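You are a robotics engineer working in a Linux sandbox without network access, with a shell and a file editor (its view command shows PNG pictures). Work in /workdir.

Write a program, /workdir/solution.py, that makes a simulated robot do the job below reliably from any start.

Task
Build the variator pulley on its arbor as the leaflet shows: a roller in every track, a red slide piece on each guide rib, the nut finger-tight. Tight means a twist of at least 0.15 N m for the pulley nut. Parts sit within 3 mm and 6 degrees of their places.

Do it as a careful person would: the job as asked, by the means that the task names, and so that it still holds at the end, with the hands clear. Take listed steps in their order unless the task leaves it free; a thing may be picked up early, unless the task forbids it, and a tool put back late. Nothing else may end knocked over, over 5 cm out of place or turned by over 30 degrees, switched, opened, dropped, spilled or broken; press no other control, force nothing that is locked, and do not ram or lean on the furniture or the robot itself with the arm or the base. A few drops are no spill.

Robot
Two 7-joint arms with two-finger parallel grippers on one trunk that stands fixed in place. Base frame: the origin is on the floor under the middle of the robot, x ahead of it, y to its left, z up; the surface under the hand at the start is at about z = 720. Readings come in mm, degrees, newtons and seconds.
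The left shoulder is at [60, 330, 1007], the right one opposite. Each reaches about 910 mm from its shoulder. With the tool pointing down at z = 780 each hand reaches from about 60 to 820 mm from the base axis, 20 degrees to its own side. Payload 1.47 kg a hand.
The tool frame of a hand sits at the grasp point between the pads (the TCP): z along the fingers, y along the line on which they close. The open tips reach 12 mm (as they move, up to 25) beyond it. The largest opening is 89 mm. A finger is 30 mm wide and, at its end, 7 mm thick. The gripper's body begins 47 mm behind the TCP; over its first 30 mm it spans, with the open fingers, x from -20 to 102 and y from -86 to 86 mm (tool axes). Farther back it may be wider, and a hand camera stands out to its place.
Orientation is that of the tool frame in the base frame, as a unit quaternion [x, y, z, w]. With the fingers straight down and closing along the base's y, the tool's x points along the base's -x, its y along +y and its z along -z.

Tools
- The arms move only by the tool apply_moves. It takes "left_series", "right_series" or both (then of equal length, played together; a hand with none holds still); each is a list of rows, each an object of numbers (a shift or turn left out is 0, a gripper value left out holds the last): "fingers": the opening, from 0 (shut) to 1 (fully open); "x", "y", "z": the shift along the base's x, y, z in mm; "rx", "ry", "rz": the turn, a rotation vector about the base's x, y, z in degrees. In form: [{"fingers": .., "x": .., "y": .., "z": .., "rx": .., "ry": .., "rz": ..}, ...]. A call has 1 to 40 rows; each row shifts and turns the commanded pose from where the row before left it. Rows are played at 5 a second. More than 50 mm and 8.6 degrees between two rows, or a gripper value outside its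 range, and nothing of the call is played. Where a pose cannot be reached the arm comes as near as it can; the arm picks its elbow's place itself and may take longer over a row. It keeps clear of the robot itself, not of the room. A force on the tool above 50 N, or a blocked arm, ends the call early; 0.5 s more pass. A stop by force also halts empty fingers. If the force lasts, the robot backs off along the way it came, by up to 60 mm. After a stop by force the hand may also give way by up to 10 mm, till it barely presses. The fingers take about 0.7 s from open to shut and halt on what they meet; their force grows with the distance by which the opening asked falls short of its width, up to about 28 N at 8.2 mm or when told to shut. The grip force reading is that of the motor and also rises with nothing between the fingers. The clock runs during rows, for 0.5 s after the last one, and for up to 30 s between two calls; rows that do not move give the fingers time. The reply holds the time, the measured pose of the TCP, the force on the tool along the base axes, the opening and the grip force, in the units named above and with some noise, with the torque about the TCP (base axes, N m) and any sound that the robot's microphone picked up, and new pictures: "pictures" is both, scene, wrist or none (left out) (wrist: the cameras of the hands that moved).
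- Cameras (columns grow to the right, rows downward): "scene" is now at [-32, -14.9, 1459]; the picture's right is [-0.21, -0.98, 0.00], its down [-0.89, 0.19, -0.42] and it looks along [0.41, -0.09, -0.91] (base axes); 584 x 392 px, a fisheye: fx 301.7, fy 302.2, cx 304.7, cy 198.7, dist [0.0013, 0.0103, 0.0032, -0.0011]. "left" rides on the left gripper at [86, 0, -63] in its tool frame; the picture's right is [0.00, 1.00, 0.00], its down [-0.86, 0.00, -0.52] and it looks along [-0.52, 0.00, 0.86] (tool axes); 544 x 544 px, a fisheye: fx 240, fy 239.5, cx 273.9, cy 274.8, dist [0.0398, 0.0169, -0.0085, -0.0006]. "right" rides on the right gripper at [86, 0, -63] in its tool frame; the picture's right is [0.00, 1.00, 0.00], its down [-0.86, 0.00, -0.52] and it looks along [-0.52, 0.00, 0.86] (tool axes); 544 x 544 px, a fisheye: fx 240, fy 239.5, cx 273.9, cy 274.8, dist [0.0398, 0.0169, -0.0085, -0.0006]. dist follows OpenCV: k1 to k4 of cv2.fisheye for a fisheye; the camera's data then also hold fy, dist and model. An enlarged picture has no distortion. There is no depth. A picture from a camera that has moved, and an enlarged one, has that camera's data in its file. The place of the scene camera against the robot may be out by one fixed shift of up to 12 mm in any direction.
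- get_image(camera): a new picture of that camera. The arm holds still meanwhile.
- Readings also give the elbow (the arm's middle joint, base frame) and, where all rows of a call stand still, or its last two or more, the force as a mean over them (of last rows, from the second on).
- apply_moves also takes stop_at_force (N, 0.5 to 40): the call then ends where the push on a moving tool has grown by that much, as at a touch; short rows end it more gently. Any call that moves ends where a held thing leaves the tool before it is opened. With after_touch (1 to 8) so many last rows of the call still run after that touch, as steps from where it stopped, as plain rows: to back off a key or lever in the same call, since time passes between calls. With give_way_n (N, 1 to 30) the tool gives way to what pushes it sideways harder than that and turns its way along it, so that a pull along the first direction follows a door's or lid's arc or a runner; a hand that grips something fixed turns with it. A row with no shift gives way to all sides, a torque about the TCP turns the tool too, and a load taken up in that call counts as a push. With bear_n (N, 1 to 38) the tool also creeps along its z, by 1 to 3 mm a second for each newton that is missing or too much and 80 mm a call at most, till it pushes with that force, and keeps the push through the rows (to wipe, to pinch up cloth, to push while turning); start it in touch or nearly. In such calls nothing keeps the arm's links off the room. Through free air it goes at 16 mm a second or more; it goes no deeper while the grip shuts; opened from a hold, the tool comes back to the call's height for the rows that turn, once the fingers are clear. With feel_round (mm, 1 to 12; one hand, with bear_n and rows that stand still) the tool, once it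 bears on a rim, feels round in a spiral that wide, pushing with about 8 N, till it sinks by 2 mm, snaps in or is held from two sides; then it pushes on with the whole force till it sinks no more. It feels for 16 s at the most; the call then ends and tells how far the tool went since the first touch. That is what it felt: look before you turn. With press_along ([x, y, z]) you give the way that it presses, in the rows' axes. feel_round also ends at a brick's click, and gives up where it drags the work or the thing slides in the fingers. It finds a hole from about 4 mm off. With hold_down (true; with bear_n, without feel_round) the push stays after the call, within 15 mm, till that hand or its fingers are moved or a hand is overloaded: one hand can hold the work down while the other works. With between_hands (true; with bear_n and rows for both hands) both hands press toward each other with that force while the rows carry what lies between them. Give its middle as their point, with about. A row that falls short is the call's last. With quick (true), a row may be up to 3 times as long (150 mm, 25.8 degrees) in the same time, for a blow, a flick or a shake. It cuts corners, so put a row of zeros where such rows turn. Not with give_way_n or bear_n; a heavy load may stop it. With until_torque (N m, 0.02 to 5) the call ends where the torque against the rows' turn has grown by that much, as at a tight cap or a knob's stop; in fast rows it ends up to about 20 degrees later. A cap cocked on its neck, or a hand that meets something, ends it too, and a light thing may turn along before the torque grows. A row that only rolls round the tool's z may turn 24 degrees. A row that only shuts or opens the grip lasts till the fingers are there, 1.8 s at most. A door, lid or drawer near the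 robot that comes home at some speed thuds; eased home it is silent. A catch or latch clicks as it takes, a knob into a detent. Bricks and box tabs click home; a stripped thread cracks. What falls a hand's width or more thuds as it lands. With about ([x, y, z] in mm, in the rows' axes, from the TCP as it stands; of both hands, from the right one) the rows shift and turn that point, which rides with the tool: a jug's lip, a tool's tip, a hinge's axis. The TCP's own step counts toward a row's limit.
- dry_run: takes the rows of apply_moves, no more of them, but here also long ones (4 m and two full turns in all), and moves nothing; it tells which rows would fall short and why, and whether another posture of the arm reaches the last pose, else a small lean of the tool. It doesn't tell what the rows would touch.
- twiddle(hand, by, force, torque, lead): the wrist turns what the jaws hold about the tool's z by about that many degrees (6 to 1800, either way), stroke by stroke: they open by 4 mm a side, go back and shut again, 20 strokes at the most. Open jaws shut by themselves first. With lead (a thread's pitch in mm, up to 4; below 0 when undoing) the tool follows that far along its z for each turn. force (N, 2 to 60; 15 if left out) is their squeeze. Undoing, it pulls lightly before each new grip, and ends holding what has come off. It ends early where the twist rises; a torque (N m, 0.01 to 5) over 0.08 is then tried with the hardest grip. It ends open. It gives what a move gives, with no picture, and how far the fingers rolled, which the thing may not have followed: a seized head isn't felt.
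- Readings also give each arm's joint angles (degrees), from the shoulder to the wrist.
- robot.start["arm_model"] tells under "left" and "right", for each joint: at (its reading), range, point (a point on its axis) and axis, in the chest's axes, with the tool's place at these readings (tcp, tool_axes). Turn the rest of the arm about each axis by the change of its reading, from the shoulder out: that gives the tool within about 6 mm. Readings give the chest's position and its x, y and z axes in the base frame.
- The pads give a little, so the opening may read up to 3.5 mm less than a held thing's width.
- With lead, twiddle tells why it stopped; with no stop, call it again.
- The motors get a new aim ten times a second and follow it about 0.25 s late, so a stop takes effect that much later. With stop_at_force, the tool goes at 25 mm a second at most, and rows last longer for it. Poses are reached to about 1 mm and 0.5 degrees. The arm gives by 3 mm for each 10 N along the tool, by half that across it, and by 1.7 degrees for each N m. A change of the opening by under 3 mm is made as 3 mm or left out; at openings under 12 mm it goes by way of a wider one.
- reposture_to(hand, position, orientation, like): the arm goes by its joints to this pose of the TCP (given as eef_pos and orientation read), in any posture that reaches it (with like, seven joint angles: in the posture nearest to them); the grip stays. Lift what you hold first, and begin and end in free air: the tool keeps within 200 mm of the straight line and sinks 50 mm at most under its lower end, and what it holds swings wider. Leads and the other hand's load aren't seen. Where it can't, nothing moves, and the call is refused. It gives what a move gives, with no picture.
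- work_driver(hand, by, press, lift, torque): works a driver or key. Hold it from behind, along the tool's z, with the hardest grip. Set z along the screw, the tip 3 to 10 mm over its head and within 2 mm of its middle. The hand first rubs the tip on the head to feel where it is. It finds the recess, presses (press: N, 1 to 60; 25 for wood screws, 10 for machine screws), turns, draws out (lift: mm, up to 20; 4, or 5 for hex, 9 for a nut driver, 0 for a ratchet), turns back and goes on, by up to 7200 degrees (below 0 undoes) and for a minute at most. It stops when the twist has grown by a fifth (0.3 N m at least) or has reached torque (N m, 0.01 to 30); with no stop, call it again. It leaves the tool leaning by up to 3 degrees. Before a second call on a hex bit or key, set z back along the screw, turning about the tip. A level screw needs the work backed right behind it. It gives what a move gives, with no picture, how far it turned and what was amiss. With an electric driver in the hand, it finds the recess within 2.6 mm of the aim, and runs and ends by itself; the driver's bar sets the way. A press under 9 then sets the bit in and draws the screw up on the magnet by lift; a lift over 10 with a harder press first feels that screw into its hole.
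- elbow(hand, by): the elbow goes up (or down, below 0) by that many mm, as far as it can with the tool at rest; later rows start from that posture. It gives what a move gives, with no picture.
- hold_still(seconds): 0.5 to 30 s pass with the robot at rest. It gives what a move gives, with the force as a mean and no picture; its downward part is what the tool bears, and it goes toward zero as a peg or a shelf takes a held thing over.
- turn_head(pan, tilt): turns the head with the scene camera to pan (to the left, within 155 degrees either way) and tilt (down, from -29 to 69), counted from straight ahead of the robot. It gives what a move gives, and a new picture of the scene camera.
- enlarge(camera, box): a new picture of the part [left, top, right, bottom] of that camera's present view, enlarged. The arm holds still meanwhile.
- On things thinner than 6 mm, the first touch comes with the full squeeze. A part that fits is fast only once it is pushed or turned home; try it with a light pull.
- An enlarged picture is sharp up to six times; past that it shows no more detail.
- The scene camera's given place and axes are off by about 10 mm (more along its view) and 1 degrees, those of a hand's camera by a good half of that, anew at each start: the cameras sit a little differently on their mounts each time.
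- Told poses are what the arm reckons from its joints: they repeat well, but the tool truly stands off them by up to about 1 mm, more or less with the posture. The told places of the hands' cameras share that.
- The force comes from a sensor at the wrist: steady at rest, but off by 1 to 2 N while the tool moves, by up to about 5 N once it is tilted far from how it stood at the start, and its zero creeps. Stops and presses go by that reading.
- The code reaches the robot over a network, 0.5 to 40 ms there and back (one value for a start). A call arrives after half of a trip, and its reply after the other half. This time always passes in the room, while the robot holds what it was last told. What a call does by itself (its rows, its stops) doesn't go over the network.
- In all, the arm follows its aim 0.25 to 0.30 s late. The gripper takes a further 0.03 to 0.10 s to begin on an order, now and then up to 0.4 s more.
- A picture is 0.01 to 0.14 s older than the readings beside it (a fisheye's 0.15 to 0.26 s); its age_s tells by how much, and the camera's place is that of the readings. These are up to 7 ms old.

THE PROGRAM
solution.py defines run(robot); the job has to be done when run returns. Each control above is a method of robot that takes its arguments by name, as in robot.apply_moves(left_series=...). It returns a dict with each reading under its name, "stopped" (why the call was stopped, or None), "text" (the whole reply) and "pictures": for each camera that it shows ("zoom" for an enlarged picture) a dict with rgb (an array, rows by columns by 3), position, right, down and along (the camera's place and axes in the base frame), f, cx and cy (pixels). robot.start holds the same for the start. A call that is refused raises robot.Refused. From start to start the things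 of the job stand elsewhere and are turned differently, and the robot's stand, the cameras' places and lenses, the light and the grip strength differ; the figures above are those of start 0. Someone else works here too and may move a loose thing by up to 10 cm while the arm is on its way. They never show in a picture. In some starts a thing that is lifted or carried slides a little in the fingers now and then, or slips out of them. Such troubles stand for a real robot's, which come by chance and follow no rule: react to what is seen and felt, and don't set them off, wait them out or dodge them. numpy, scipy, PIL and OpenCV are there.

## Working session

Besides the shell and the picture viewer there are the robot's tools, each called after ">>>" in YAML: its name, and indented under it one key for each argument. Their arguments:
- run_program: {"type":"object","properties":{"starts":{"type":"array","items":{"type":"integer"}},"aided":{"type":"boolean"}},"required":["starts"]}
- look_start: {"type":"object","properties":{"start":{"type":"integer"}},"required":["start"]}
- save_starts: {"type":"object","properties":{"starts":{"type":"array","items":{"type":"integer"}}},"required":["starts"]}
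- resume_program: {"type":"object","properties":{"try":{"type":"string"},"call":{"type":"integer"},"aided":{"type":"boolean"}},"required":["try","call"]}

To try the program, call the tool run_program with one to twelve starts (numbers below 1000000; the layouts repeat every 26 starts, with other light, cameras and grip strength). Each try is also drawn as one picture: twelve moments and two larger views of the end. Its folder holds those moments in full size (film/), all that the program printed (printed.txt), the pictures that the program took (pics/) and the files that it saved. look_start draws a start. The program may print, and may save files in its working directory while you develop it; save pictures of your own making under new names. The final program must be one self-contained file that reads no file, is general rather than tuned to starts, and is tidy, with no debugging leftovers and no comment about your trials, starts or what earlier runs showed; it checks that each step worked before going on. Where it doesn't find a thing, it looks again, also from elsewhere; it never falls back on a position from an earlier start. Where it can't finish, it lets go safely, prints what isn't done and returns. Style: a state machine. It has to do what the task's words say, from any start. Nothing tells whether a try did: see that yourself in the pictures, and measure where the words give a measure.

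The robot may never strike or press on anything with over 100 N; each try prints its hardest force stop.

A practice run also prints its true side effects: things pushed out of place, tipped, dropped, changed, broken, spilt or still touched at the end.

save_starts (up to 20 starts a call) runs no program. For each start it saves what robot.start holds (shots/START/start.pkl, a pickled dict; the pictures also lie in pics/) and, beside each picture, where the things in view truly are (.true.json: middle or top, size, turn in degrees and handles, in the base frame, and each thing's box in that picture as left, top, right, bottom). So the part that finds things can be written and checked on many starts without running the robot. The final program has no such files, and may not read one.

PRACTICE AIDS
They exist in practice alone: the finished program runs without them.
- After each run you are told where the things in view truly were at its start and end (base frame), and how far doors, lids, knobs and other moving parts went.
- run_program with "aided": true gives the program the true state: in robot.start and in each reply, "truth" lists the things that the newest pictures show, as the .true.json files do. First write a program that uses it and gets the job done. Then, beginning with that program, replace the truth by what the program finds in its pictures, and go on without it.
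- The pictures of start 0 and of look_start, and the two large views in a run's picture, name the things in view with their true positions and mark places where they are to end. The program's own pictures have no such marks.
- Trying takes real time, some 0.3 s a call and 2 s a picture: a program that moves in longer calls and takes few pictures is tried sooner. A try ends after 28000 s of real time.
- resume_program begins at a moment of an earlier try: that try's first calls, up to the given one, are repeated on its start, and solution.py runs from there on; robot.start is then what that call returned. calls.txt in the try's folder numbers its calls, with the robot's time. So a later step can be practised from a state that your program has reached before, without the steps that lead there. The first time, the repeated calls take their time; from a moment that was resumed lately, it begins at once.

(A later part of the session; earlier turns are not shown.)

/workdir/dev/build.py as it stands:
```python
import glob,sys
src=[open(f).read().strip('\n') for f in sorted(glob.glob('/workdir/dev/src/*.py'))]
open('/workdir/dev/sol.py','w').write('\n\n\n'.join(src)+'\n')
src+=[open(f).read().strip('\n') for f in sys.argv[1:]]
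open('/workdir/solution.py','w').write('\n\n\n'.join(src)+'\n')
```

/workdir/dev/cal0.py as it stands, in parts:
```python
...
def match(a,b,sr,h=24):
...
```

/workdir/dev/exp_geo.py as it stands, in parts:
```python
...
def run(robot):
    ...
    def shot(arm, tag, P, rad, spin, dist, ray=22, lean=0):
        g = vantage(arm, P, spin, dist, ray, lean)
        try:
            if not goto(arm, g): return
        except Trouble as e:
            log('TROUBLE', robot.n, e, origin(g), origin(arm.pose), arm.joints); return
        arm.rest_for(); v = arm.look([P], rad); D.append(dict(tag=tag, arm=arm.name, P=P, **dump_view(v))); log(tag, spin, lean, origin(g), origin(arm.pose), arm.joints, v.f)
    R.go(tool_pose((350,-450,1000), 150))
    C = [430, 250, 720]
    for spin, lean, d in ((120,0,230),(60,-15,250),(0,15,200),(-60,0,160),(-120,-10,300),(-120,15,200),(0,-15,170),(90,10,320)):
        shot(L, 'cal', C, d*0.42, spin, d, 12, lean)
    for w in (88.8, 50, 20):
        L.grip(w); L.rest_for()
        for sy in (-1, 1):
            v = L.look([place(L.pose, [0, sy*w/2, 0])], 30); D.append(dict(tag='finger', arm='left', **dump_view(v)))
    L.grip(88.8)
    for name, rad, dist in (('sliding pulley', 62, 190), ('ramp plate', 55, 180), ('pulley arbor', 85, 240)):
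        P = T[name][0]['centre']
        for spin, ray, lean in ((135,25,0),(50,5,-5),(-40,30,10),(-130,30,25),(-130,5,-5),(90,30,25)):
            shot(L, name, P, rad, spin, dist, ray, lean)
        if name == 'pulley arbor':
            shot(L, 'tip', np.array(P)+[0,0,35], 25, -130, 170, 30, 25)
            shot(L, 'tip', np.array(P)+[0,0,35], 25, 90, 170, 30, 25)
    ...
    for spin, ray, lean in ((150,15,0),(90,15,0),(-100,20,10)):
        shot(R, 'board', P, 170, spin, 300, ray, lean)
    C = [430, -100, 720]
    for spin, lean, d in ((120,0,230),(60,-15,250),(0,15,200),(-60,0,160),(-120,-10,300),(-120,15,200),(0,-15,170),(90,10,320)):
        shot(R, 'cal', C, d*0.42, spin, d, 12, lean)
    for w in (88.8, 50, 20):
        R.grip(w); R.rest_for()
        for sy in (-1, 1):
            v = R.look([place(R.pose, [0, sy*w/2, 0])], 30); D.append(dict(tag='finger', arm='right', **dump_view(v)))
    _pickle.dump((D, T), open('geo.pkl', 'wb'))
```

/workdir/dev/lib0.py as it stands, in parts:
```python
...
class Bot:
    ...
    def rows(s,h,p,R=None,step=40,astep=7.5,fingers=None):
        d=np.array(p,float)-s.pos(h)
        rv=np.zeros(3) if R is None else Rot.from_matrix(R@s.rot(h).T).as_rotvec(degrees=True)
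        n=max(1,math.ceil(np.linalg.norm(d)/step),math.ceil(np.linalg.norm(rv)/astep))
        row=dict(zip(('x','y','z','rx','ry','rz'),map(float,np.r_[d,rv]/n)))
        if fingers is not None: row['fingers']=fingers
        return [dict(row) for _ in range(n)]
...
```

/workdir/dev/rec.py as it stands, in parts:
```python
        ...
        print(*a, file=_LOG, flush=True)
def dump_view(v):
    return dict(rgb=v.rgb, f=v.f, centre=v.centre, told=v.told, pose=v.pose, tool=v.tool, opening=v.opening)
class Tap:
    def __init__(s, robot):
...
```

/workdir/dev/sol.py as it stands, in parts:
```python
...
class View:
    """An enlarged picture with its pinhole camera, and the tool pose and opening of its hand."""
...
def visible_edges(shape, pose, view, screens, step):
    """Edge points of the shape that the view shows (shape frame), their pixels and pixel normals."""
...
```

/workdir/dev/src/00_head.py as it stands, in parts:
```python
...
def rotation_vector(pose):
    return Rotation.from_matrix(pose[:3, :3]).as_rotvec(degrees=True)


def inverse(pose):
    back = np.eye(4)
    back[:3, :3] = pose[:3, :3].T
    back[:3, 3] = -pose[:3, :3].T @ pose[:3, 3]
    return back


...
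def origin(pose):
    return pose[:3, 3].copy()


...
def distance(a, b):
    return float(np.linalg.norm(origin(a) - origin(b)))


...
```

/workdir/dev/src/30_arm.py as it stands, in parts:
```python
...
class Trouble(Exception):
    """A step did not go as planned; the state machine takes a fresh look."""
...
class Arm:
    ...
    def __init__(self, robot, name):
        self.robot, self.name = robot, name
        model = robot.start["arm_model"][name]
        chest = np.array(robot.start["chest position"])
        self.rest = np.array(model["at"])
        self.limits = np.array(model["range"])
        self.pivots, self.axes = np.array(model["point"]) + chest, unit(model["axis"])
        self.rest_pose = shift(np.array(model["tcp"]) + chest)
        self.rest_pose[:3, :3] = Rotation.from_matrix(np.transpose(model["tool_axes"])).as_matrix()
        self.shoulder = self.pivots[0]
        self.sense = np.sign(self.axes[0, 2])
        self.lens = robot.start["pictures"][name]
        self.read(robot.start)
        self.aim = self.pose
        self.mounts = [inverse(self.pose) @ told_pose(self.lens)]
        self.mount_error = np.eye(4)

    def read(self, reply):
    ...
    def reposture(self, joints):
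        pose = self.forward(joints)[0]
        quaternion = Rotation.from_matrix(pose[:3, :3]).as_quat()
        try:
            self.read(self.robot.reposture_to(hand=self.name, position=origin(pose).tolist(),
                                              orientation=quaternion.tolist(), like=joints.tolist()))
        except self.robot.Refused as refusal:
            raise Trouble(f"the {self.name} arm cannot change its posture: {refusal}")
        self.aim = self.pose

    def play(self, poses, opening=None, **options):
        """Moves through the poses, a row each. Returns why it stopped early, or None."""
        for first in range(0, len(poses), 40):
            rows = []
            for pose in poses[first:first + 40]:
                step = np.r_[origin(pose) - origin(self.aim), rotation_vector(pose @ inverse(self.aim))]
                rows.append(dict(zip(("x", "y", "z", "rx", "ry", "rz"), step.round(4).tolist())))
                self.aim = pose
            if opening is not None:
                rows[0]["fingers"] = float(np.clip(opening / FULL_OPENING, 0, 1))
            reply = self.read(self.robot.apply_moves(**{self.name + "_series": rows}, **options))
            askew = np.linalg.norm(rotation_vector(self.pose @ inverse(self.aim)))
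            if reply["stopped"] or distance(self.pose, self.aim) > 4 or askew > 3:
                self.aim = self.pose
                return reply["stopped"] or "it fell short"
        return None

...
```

```bash
cd /workdir && cat > /tmp/a.py <<'E'
import re,ast,numpy as np
np.set_printoptions(precision=2,suppress=True,linewidth=200)
for s in (24,11):
    last={};E={'left':[],'right':[]}
    for l in open(f'runs/012_start{s}/moves.txt'):
        m=re.match(r'(\d+) ([\d.]+) (\w+) (\w+) (\{.*\}) -> (\[.*?\])',l)
        if not m: continue
        h=m[4];p=np.array(eval(m[6]));a=eval(m[5])
        if m[3]=='apply_moves' and h in last:
            E[h].append([int(m[1]),*(p-last[h]-a['sum'][:3]),*a['sum']])
        elif m[3]=='hold_still' and E[h]:
            E[h][-1][1:4]=np.array(E[h][-1][1:4])+p-last[h]
        elif m[3]=='reposture_to': E[h].append([int(m[1])]+[0]*9)
        last[h]=p
    for h in E:
        e=np.array(E[h]); 
        if s==24 and h=='right':
            for r,c in zip(e,np.cumsum(e[:,1:4],0)): print(r[:4],c,r[4:])
        e=e[np.abs(e[:,4:]).sum(1)>5][:,1:4]
        print(s,h,len(e),'mean',e.mean(0),'std',e.std(0),'ac',[(np.corrcoef(e[1:,k],e[:-1,k])[0,1]).round(2) for k in range(3)])
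E
python3 /tmp/a.py; cat runs/010_start16/log.txt | head -70
```

```text
24 left 30 mean [ 0.05 -0.02  0.11] std [0.53 0.65 0.64] ac [np.float64(-0.29), np.float64(-0.41), np.float64(-0.08)]
[102.    0.4   0.    0. ] [0.4 0.  0. ] [0. 0. 0. 0. 0. 0.]
[103.    1.1  -0.7  -0.8] [ 1.5 -0.7 -0.8] [103.7 -43.  -34.7   0.    0.    0. ]
[104.   0.   0.   0.] [ 1.5 -0.7 -0.8] [0. 0. 0. 0. 0. 0.]
[105.   -0.8  -0.5   0. ] [ 0.7 -1.2 -0.8] [ 232.6  117.6 -142.6    2.5    4.3    0. ]
[108.   -0.1  -0.9   0.3] [ 0.6 -2.1 -0.5] [ -6.  -33.5   0.9  10.2   4.8 -59.7]
[111.    1.1   0.9  -0.4] [ 1.7 -1.2 -0.9] [   7.4   77.3   17.   -15.    24.7 -187.8]
[114.   -0.3   1.2  -0.2] [ 1.4  0.  -1.1] [-65.4  58.8 -20.9  15.  -24.7 187.8]
[117.    0.7  -1.   -0. ] [ 2.1 -1.  -1.1] [  64.8 -147.7    5.2  -10.2   -4.8   59.7]
[120.   -0.1   0.7  -0.3] [ 2.  -0.3 -1.4] [ -5.8 -33.4   0.8  10.2   4.8 -59.7]
[123.    0.1   0.5   1.1] [ 2.1  0.2 -0.3] [   7.5   77.3   16.9  -15.    24.7 -187.8]
[126.   -0.1   0.9   0.5] [2.  1.1 0.2] [ 18.5  22.7 -16.9  15.  -24.7 187.8]
[129.    0.3  -0.2  -0.2] [ 2.3  0.9 -0. ] [-118.2  -58.6    1.2  -10.2   -4.8   59.7]
[132.   -0.7   0.4   0.4] [1.6 1.3 0.4] [ -5.8 -33.4   0.8  10.2   4.8 -59.7]
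[135.   -0.6   0.   -0. ] [1.  1.3 0.4] [   6.6   72.9   -8.4  -46.7  -11.2 -184.8]
[138.    0.2  -0.3  -0.3] [1.2 1.  0.1] [ 0.8  4.4 25.4 24.6 -4.3  0. ]
[141.    0.2   0.3  -0.8] [ 1.4  1.3 -0.7] [-140.1  -95.9   37.9    0.     0.   220. ]
[144.    0.2   1.   -0.2] [ 1.6  2.3 -0.9] [-12.4  45.5  22.3 -16.9   0.7 -59.3]
[147.   -0.2   0.3   0.4] [ 1.4  2.6 -0.5] [-84.5 -11.9 -67.8  16.8 -29.2 -57.3]
[150.   -0.1  -0.8   0.1] [ 1.3  1.8 -0.4] [ 51.3  46.  -23.    7.8  15.  -59.3]
[153.   -0.6   0.6  -0.3] [ 0.7  2.4 -0.7] [ 18.4 -60.4 137.6  11.3  -0.5 -59.7]
[156.   -0.2  -0.5   0.4] [ 0.5  1.9 -0.3] [  47.1   81.5 -114.6  -21.7   12.5    0. ]
[159.    0.5   1.3  -0.8] [ 1.   3.2 -1.1] [-61.5 -67.1  -3.5  36.2  20.9 114.9]
[162.    0.5   1.    0.1] [ 1.5  4.2 -1. ] [ 22.3 -63.2 129.8  21.6 -22.8  87.2]
[163.    0.    0.1  -0.1] [ 1.5  4.3 -1.1] [0. 0. 0. 0. 0. 0.]
[167.   0.   0.   0.] [ 1.5  4.3 -1.1] [0. 0. 0. 0. 0. 0.]
[171.   -1.   -0.9   0. ] [ 0.5  3.4 -1.1] [0. 0. 0. 0. 0. 0.]
24 right 21 mean [ 0.05  0.2  -0.05] std [0.52 0.72 0.46] ac [np.float64(-0.22), np.float64(-0.09), np.float64(-0.05)]
11 left 30 mean [ 0.01 -0.03  0.1 ] std [0.59 0.57 0.49] ac [np.float64(-0.01), np.float64(-0.52), np.float64(-0.05)]
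11 right 29 mean [-0.21 -0.13  0.01] std [0.58 0.69 0.52] ac [np.float64(-0.31), np.float64(-0.27), np.float64(-0.44)]
 [ 500. -200.  820.] [ 500.6 -199.8  820.3] [64.6, 16.8, -48.6, 129.3, 18.9, 41.2, -147.3] [145.9, -240.0, 1277.1] 4.5 7 None
  e [-0.2 -0.2 -0.2] [0.258, 0.966, -0.002, 0.001]
  e [-0.2  0.9  0.1] [0.258, 0.966, -0.002, 0.001]
  e [-0.1 -0.5  0.2] [0.257, 0.966, -0.002, 0.001]
  e [-0.2  0.4  0.3] [0.258, 0.966, -0.002, 0.001]
  e [ 0.5 -0.2 -0.4] [0.258, 0.966, -0.002, 0.001]
  d [0.3 0.1 0.3] [0.257, 0.966, -0.002, 0.001]
  d [ 0.   0.2 -1.8] [0.258, 0.966, -0.002, 0.001]
  d [ 0.3  0.1 -3.9] [0.258, 0.966, -0.002, 0.001]
  d [ 0.4 -0.1 -6.1] [0.258, 0.966, -0.002, 0.001]
  d [ 0.2  0.3 -7.9] [0.258, 0.966, -0.002, 0.001]
  d [  0.5   0.3 -10.1] [0.258, 0.966, -0.002, 0.001]
 [ 700. -150.  870.] [ 700.9 -150.2  869.7] [42.4, 54.4, -47.6, 66.0, 38.6, 74.7, -82.0] [276.9, -183.8, 1149.0] 20.8 10 None
  e [ 1.1 -0.5 -0.5] [0.766, 0.643, 0.001, 0.0]
  e [0.  0.4 0.8] [0.765, 0.643, 0.001, 0.0]
  e [ 0.   0.1 -0.5] [0.765, 0.644, 0.001, 0.0]
  e [ 0.2 -0.1 -0.2] [0.765, 0.644, 0.001, 0.0]
  e [-0.2  0.   0.4] [0.765, 0.644, 0.001, 0.0]
  d [-0.1 -0.1 -0.3] [0.765, 0.644, 0.001, 0.0]
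  d [ 0.1 -0.1 -2.6] [0.765, 0.644, 0.001, 0.0]
  d [ 0.3  0.  -4.6] [0.765, 0.644, 0.001, -0.001]
  d [-0.9 -0.2 -6.2] [0.765, 0.644, 0.001, -0.001]
  d [-0.3  0.  -8. ] [0.765, 0.644, 0.001, 0.0]
  d [ -0.2  -0.2 -10.1] [0.765, 0.643, 0.001, -0.001]
 [620.   0. 870.] [ 6.201e+02 -3.000e-01  8.695e+02] [64.5, 55.8, -57.8, 72.1, 46.1, 75.7, -1.2] [211.0, -115.9, 1149.2] 37.1 10 None
  e [-0.5 -0.1  0.6] [0.996, 0.085, 0.0, 0.0]
  e [ 0.1 -0.3 -0.4] [0.996, 0.085, 0.0, 0.0]
  e [ 0.3 -0.3  0. ] [0.996, 0.085, 0.0, 0.0]
  e [-0.6  1.1 -0.4] [0.996, 0.085, 0.0, 0.0]
  e [ 0.5 -0.9 -0.1] [0.996, 0.085, 0.0, 0.0]
  d [ 0.3  0.4 -0.4] [0.996, 0.085, 0.0, 0.0]
  d [ 0.2  0.4 -1.7] [0.996, 0.085, 0.0, 0.0]
  d [ 0.6  0.5 -3.9] [0.996, 0.085, 0.0, 0.0]
  d [ 0.6  0.5 -5.8] [0.996, 0.085, 0.0, 0.0]
  d [-0.6  0.7 -8. ] [0.996, 0.085, 0.0, 0.0]
  d [ -0.3   0.5 -10. ] [0.996, 0.085, 0.0, 0.0]
 [ 500. -300.  900.] [ 499.4 -299.6  900.2] [99.5, 7.5, -97.0, 129.5, 9.9, 51.6, -93.9] [106.0, -289.9, 1297.9] 53.7 11 None
 [ 760. -300.  830.] [ 760.6 -299.8  831.4] [21.2, 65.4, -44.6, 49.0, 40.5, 77.5, -101.4] [335.9, -262.0, 1095.0] 55.8 7 None
 [500.   0. 850.] [501.1  -1.2 849.9] [92.5, 47.0, -69.4, 104.2, 48.9, 65.0, 6.3] [99.0, -101.1, 1193.0] 58.8 12 None
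 [500.   0. 850.] [4.993e+02 2.000e-01 8.506e+02] [117.0, 53.8, -73.7, 127.0, 63.1, 22.8, 5.0] [-6.1, -88.9, 1168.1] 60.3 5 None
 [500.   0. 850.] [499.5   0.  849.2] [107.1, 58.4, -46.6, 128.8, 73.4, -31.9, 8.2] [17.9, -62.0, 1130.1] 61.9 5 None
 [ 500. -100.  850.] [500.9 -98.9 851. ] [93.0, 39.1, -73.7, 116.9, 44.5, 59.4, -3.1] [99.9, -131.1, 1224.8] 64.5 10 None
 [ 500. -100.  850.] [ 499.7 -100.6  849.2] [97.0, 54.1, -83.5, 115.8, 58.4, 70.2, 79.2] [81.9, -84.0, 1174.0] 67.7 13 None
 [ 500. -100.  850.] [498.9 -99.2 850.9] [53.5, 38.1, -56.2, 127.2, 98.5, 97.9, 31.4] [216.0, -192.1, 1219.0] 70.2 10 None
 [ 500. -100.  850.] [ 500.7 -100.6  849.8] [96.7, 51.8, -82.2, 116.2, 56.8, 68.0, 80.1] [84.0, -90.9, 1183.0] 72.8 10 None
 [ 450. -300.  900.] [ 449.4 -299.8  900.4] [117.1, 23.9, -115.6, 138.4, 26.2, 55.3, -46.6] [58.0, -220.9, 1284.1] 76.8 17 None
 [ 447. -358. 1008.] [ 447.7 -356.8 1008.1] [139.2, 20.6, -147.9, 127.5, 11.8, 70.5, -174.0] [31.8, -269.0, 1297.0] 81.0 18 None
 [ 780. -100.  850.] [ 780.2 -100.3  850. ] [175.5, -61.6, -134.6, 61.1, -55.2, 56.7, -117.4] [337.1, -314.0, 1113.8] 84.1 12 None
 [600. 100. 850.] [682.5   7.4 850.6] [175.5, -81.1, -90.1, 61.3, -90.0, 89.4, -103.1] [353.3, -299.9, 1052.0] 85.6 7 None
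 [ 447. -358. 1008.] [ 446.3 -358.  1006.8] [100.5, -81.6, -54.8, 121.3, -62.8, 113.9, -109.5] [154.0, -603.0, 1080.0] 88.6 12 None
 [ 450. -200.  800.] [ 450.3 -199.7  800.7] [117.1, -88.9, -83.8, 133.3, -84.8, 94.0, -89.4] [240.2, -566.7, 1017.9] 90.6 7 None
 [ 447. -358. 1008.] [ 447.4 -357.  1008.6] [101.0, -81.1, -54.9, 120.5, -62.3, 114.3, -109.7] [157.0, -601.0, 1081.9] 92.5 7 None
[100.9, -81.1, -55.0, 120.7, -62.4, 114.3, -109.7]
[100.9, -81.1, -55.0, 120.7, -62.4, 114.3, -109.7]
[100.9, -81.1, -55.0, 120.7, -62.4, 114.3, -109.7]
clock: 103.3
left_eef_pos: [400.1, 450.0, 1000.2]
left_orientation: [-0.382, 0.924, 0.0, 0.0]
left_force: [0.1, 0.2, -0.1]
left_wrist_torque: [-0.02, 0.02, 0.0]
left_grip_width: 88.8
left_grasp_force: 0.1
left_joint angles: [13.0, -25.7, -27.9, 133.2, -12.4, 70.2, -143.3]
left_elbow: [-17.8, 372.9, 1291.0]
right_eef_pos: [499.7, -200.5, 949.5]
right_orientation: [1.0, 0.0, -0.003, -0.001]
right_force: [-0.1, -0.1, 0.7]
right_wrist_torque: [0.01, -0.02, 0.01]
right_grip_width: 88.8
right_grasp_force: 0.0
```

```bash
cd /workdir && python3 - <<'E'
import re
s=open('dev/src/30_arm.py').read()
s=s.replace("""        self.aim = self.pose
        self.mounts""","""        self.mounts""")
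s=s.replace("""            raise Trouble(f"the {self.name} arm cannot change its posture: {refusal}")
        self.aim = self.pose
""","""            raise Trouble(f"the {self.name} arm cannot change its posture: {refusal}")
""")
s=s.replace("""            rows = []
            for pose in poses[first:first + 40]:
                step = np.r_[origin(pose) - origin(self.aim), rotation_vector(pose @ inverse(self.aim))]
                rows.append(dict(zip(("x", "y", "z", "rx", "ry", "rz"), step.round(4).tolist())))
                self.aim = pose
""","""            rows, aim = [], self.pose
            for pose in poses[first:first + 40]:
                step = np.r_[origin(pose) - origin(aim), rotation_vector(pose @ inverse(aim))]
                rows.append(dict(zip(("x", "y", "z", "rx", "ry", "rz"), step.round(4).tolist())))
                aim = pose
""")
s=s.replace("""            askew = np.linalg.norm(rotation_vector(self.pose @ inverse(self.aim)))
            if reply["stopped"] or distance(self.pose, self.aim) > 4 or askew > 3:
                self.aim = self.pose
""","""            askew = np.linalg.norm(rotation_vector(self.pose @ inverse(aim)))
            if reply["stopped"] or distance(self.pose, aim) > 4 or askew > 3:
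""")
s=s.replace("self.aim","self.pose")
open('dev/src/30_arm.py','w').write(s)
s=open('dev/exp_geo.py').read().replace('.aim','.pose')
s=s.replace("D.append(dict(tag=tag, arm=arm.name, P=P, **dump_view(v)))","save_view(v, tag=tag, arm=arm.name, P=P)")
s=s.replace("D.append(dict(tag='finger', arm='left', **dump_view(v)))","save_view(v, tag='finger', arm='left')")
s=s.replace("D.append(dict(tag='finger', arm='right', **dump_view(v)))","save_view(v, tag='finger', arm='right')")
s=s.replace("_pickle.dump((D, T), open('geo.pkl', 'wb'))","_pickle.dump(T, open('truth.pkl', 'wb'))")
open('dev/exp_geo.py','w').write(s)
s=open('dev/rec.py').read()
s=s.replace("""def dump_view(v):
    return dict(rgb=v.rgb, f=v.f, centre=v.centre, told=v.told, pose=v.pose, tool=v.tool, opening=v.opening)
""","""_NV = [0]
def save_view(v, **k):
    _NV[0] += 1
    jpg = cv2.imencode('.jpg', v.rgb, [cv2.IMWRITE_JPEG_QUALITY, 97, cv2.IMWRITE_JPEG_SAMPLING_FACTOR, cv2.IMWRITE_JPEG_SAMPLING_FACTOR_444])[1]
    _pickle.dump(dict(jpg=jpg, f=v.f, centre=v.centre, told=v.told, pose=v.pose, tool=v.tool, opening=v.opening, **k), open('v%03d.pkl' % _NV[0], 'wb'))
    return _NV[0]
""")
open('dev/rec.py','w').write(s)
E
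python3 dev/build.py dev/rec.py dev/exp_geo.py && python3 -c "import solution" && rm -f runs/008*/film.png
```

```text
(no output)
```

>>> run_program:
  starts: [24]
  aided: true

```text
start 24: the program ran to its end; ended at 283 s after 178 calls; force stops 0; side effects: none; picture: runs/013_start24/film.png
truly, at the start (base frame, mm): pulley arbor middle [615.0, 209.0, 769.0], turned 116.0 degrees; pulley washer middle [755.0, 66.0, 737.0], turned -81.0 degrees; steel sleeve middle [621.0, 95.0, 730.0], turned -168.0 degrees; sliding pulley middle [479.0, 428.0, 751.0], turned 100.0 degrees; roller weight middle [680.0, -86.0, 736.0], turned 26.0 degrees; roller weight middle [552.0, -4.0, 736.0], turned -82.0 degrees; roller weight middle [715.0, 83.0, 736.0], turned 10.0 degrees; roller weight middle [472.0, -80.0, 728.0], turned -75.0 degrees; roller weight middle [667.0, -4.0, 736.0], turned 30.0 degrees; slide piece middle [706.0, 14.0, 736.0], turned -67.0 degrees; slide piece middle [582.0, -78.0, 738.0], turned -130.0 degrees; slide piece middle [514.0, 68.0, 728.0], turned -18.0 degrees; ramp plate middle [612.0, 413.0, 741.0], turned -74.0 degrees; pulley nut middle [679.0, -41.0, 734.0], turned 120.0 degrees; roller board middle [665.0, -5.0, 730.0], turned -81.0 degrees; cover bolt middle [882.0, -329.0, 916.0], turned 94.0 degrees
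truly, at the end (base frame, mm): pulley arbor middle [615.0, 209.0, 769.0], turned 116.0 degrees; pulley washer middle [755.0, 66.0, 737.0], turned -81.0 degrees; pulley washer middle [764.0, 11.0, 737.0], turned -81.0 degrees; steel sleeve middle [621.0, 95.0, 730.0], turned -168.0 degrees; sliding pulley middle [479.0, 428.0, 751.0], turned 100.0 degrees; roller weight middle [680.0, -86.0, 736.0], turned 26.0 degrees; roller weight middle [552.0, -4.0, 736.0], turned -82.0 degrees; roller weight middle [715.0, 83.0, 736.0], turned 10.0 degrees; roller weight middle [472.0, -80.0, 728.0], turned -75.0 degrees; roller weight middle [790.0, -31.0, 736.0], turned -57.0 degrees; roller weight middle [667.0, -4.0, 736.0], turned 30.0 degrees; slide piece middle [706.0, 14.0, 736.0], turned -67.0 degrees; slide piece middle [582.0, -78.0, 738.0], turned -130.0 degrees; slide piece middle [514.0, 68.0, 728.0], turned -18.0 degrees; ramp plate middle [612.0, 413.0, 741.0], turned -74.0 degrees; pulley nut middle [679.0, -41.0, 734.0], turned 120.0 degrees
```

```bash
cd /workdir && cat > dev/dl.py <<'E'
"""dev helpers: load saved views, draw overlays"""
import sys,glob,pickle,time
sys.path.insert(0,'/workdir/dev')
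from sol import *
import sol
np.set_printoptions(precision=2,suppress=True,linewidth=200)
def load_view(f):
    d=pickle.load(open(f,'rb'))
    v=View.__new__(View); v.__dict__.update(d); v.rgb=cv2.imdecode(d['jpg'],1); v.gradients={}; v.n=int(f[-7:-4]); v.cache={}
    return v
def load(run,idx=None):
    fs=sorted(glob.glob(f'/workdir/runs/{run}*/v???.pkl'))
    return [load_view(f) for f in fs if idx is None or int(f[-7:-4]) in idx]
def montage(ims,cols,out='/tmp/m.png',size=None,labels=None,rot=True):
    R=[]
    for i,im in enumerate(ims):
        im=np.ascontiguousarray(im[::-1,::-1]) if rot else im.copy()
        if size: im=cv2.resize(im,(size,int(size*im.shape[0]/im.shape[1])),interpolation=cv2.INTER_AREA if size<im.shape[1] else cv2.INTER_CUBIC)
        if labels: cv2.putText(im,str(labels[i]),(3,14),0,0.5,(0,0,0),3); cv2.putText(im,str(labels[i]),(3,14),0,0.5,(255,255,0),1)
        R.append(im)
    while len(R)%cols: R.append(R[0]*0)
    cv2.imwrite(out,np.vstack([np.hstack(R[i:i+cols]) for i in range(0,len(R),cols)])[...,::-1])
def overlay(v,items,k=1,step=0.5,screens=(),gain=1.0):
    im=cv2.resize(v.rgb,None,fx=k,fy=k,interpolation=cv2.INTER_CUBIC)
    if gain!=1: im=(255*(im/255.)**(1/gain)).astype(np.uint8)
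    C=[(0,255,0),(255,0,255),(255,255,0),(0,255,255),(255,128,0)]
    for j,(sh,p) in enumerate(items):
        _,px,_=visible_edges(sh,p,v,[s for s in screens if s[1] is not p],step)
        for u in (px+0.5)*k-0.5: im[int(round(u[1])),int(round(u[0]))]=C[j%5]
    return im
E
python3 - <<'E'
import sys; sys.path.insert(0,'/workdir/dev')
from dl import *
V=load('013')
print([(v.n,v.tag,v.arm[0],int(v.f)) for v in V])
W=[v for v in V if v.tag=='sliding pulley']
montage([v.rgb for v in W],3,labels=[v.n for v in W])
E
grep -i -E "trouble|unreach" runs/013_start24/log.txt
```

```text
[(1, 'cal', 'l', 508), (2, 'cal', 'l', 501), (3, 'cal', 'l', 505), (4, 'cal', 'l', 504), (5, 'cal', 'l', 503), (6, 'cal', 'l', 504), (7, 'cal', 'l', 506), (8, 'cal', 'l', 502), (9, 'finger', 'l', 732), (10, 'finger', 'l', 732), (11, 'finger', 'l', 747), (12, 'finger', 'l', 749), (13, 'finger', 'l', 772), (14, 'finger', 'l', 773), (15, 'sliding pulley', 'l', 764), (16, 'sliding pulley', 'l', 627), (17, 'sliding pulley', 'l', 777), (18, 'sliding pulley', 'l', 782), (19, 'sliding pulley', 'l', 627), (20, 'sliding pulley', 'l', 774), (21, 'ramp plate', 'l', 819), (22, 'ramp plate', 'l', 674), (23, 'ramp plate', 'l', 836), (24, 'ramp plate', 'l', 836), (25, 'ramp plate', 'l', 681), (26, 'ramp plate', 'l', 836), (27, 'pulley arbor', 'l', 697), (28, 'pulley arbor', 'l', 566), (29, 'pulley arbor', 'l', 704), (30, 'pulley arbor', 'l', 708), (31, 'pulley arbor', 'l', 566), (32, 'pulley arbor', 'l', 699), (33, 'tip', 'l', 1451), (34, 'tip', 'l', 1449), (35, 'pulley nut 0', 'r', 1449), (36, 'pulley nut 0', 'r', 1431), (37, 'pulley nut 0', 'r', 1347), (38, 'steel sleeve 0', 'r', 1431), (39, 'roller weight 0', 'r', 1449), (40, 'roller weight 0', 'r', 1431), (41, 'roller weight 0', 'r', 1342), (42, 'slide piece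 0', 'r', 1429), (43, 'slide piece 1', 'r', 1449), (44, 'slide piece 1', 'r', 1431), (45, 'slide piece 1', 'r', 1451), (46, 'slide piece 1', 'r', 1344), (47, 'cal', 'r', 507), (48, 'cal', 'r', 503), (49, 'cal', 'r', 506), (50, 'cal', 'r', 501), (51, 'cal', 'r', 506), (52, 'cal', 'r', 506), (53, 'cal', 'r', 508), (54, 'cal', 'r', 501), (55, 'finger', 'r', 730), (56, 'finger', 'r', 728), (57, 'finger', 'r', 743), (58, 'finger', 'r', 746), (59, 'finger', 'r', 769), (60, 'finger', 'r', 763)]
unreachable [685.36  -5.06 814.99]
unreachable [626.7   91.65 818.6 ]
unreachable [627.44 131.04 811.08]
unreachable [628.23 135.48 836.43]
unreachable [686.44 -49.96 817.12]
unreachable [711.74  10.57 824.75]
unreachable [712.46  50.05 817.13]
unreachable [713.24  54.47 842.48]
unreachable [760.75  62.56 825.78]
unreachable [754.89  29.08 826.57]
unreachable [761.47 102.08 818.13]
unreachable [762.25 106.5  843.51]
unreachable [662.56  61.51 956.25]
unreachable [654.89  57.21 956.25]
unreachable [658.96  87.81 947.85]
```

View /tmp/m.png

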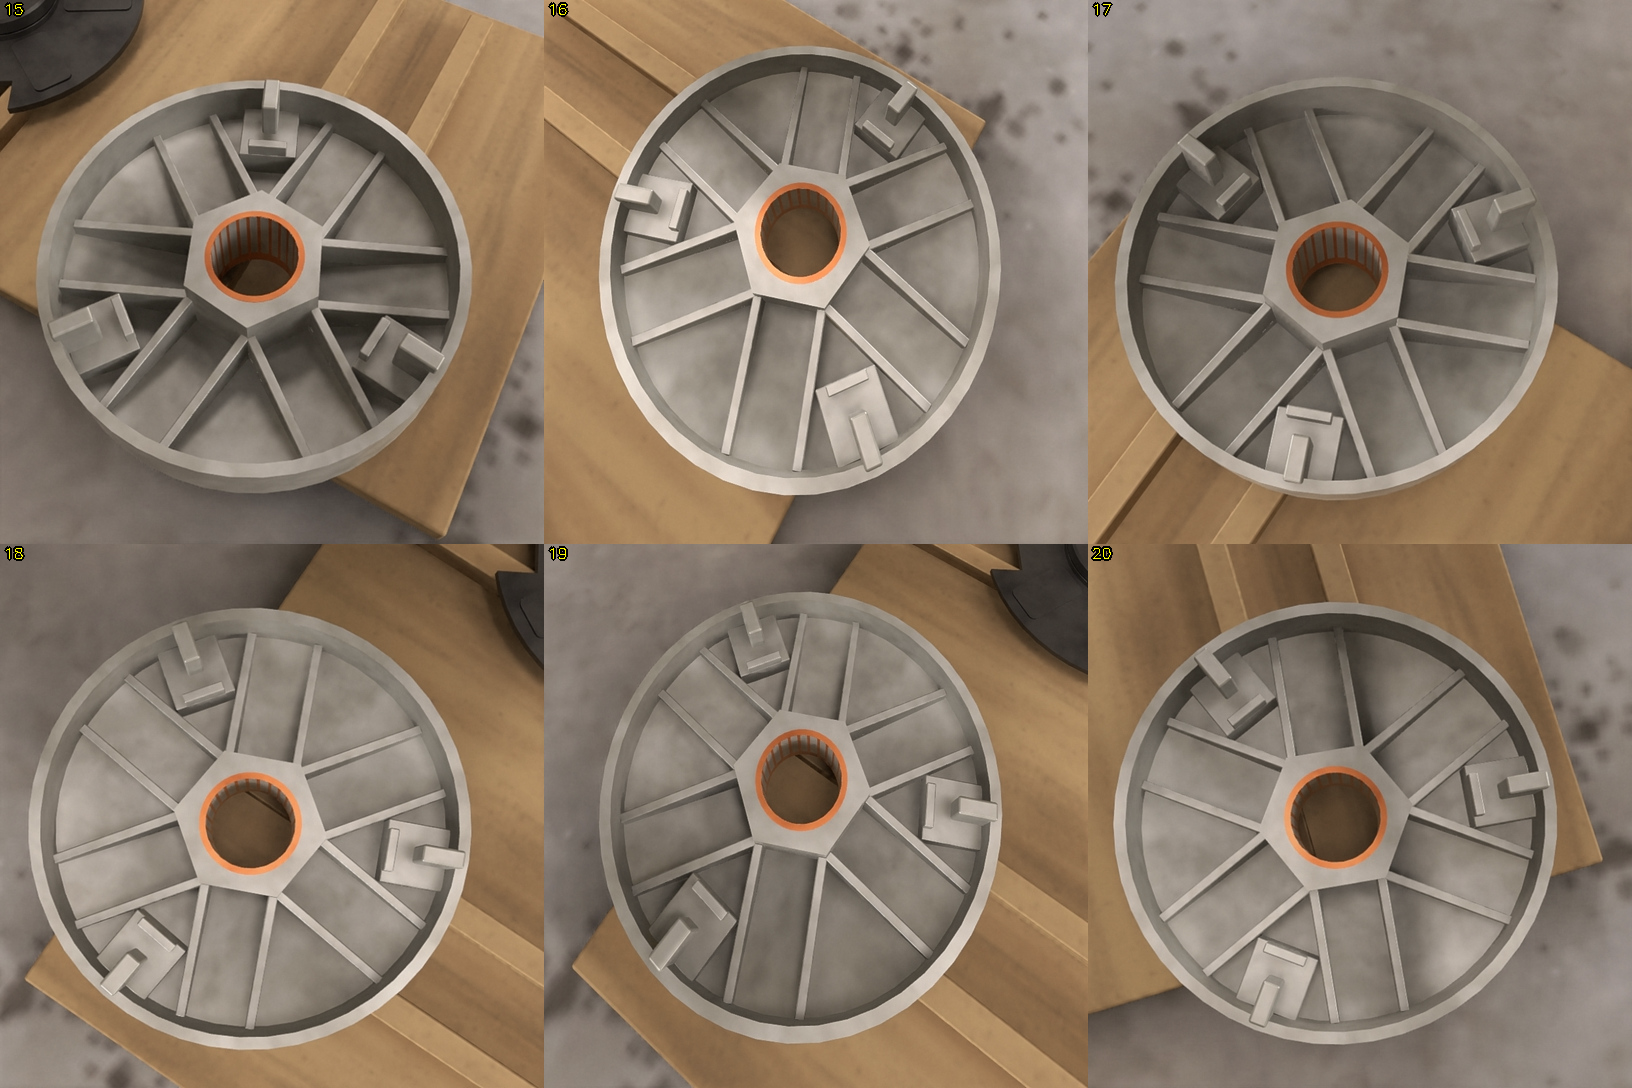

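```bash
cd /workdir && python3 - <<'E'
import sys; sys.path.insert(0,'/workdir/dev')
from dl import *
V=load('013')
W=[v for v in V if v.n in (9,11,13,56,58,60)]
montage([v.rgb for v in W],3,labels=[v.n for v in W],size=480)
W=[v for v in V if v.n in (21,22,24,26,33,34)]
montage([(255*(v.rgb/255.)**(0.6 if v.n<30 else 1)).astype(np.uint8) for v in W],3,'/tmp/m2.png',labels=[v.n for v in W])
E
```

```text
(no output)
```

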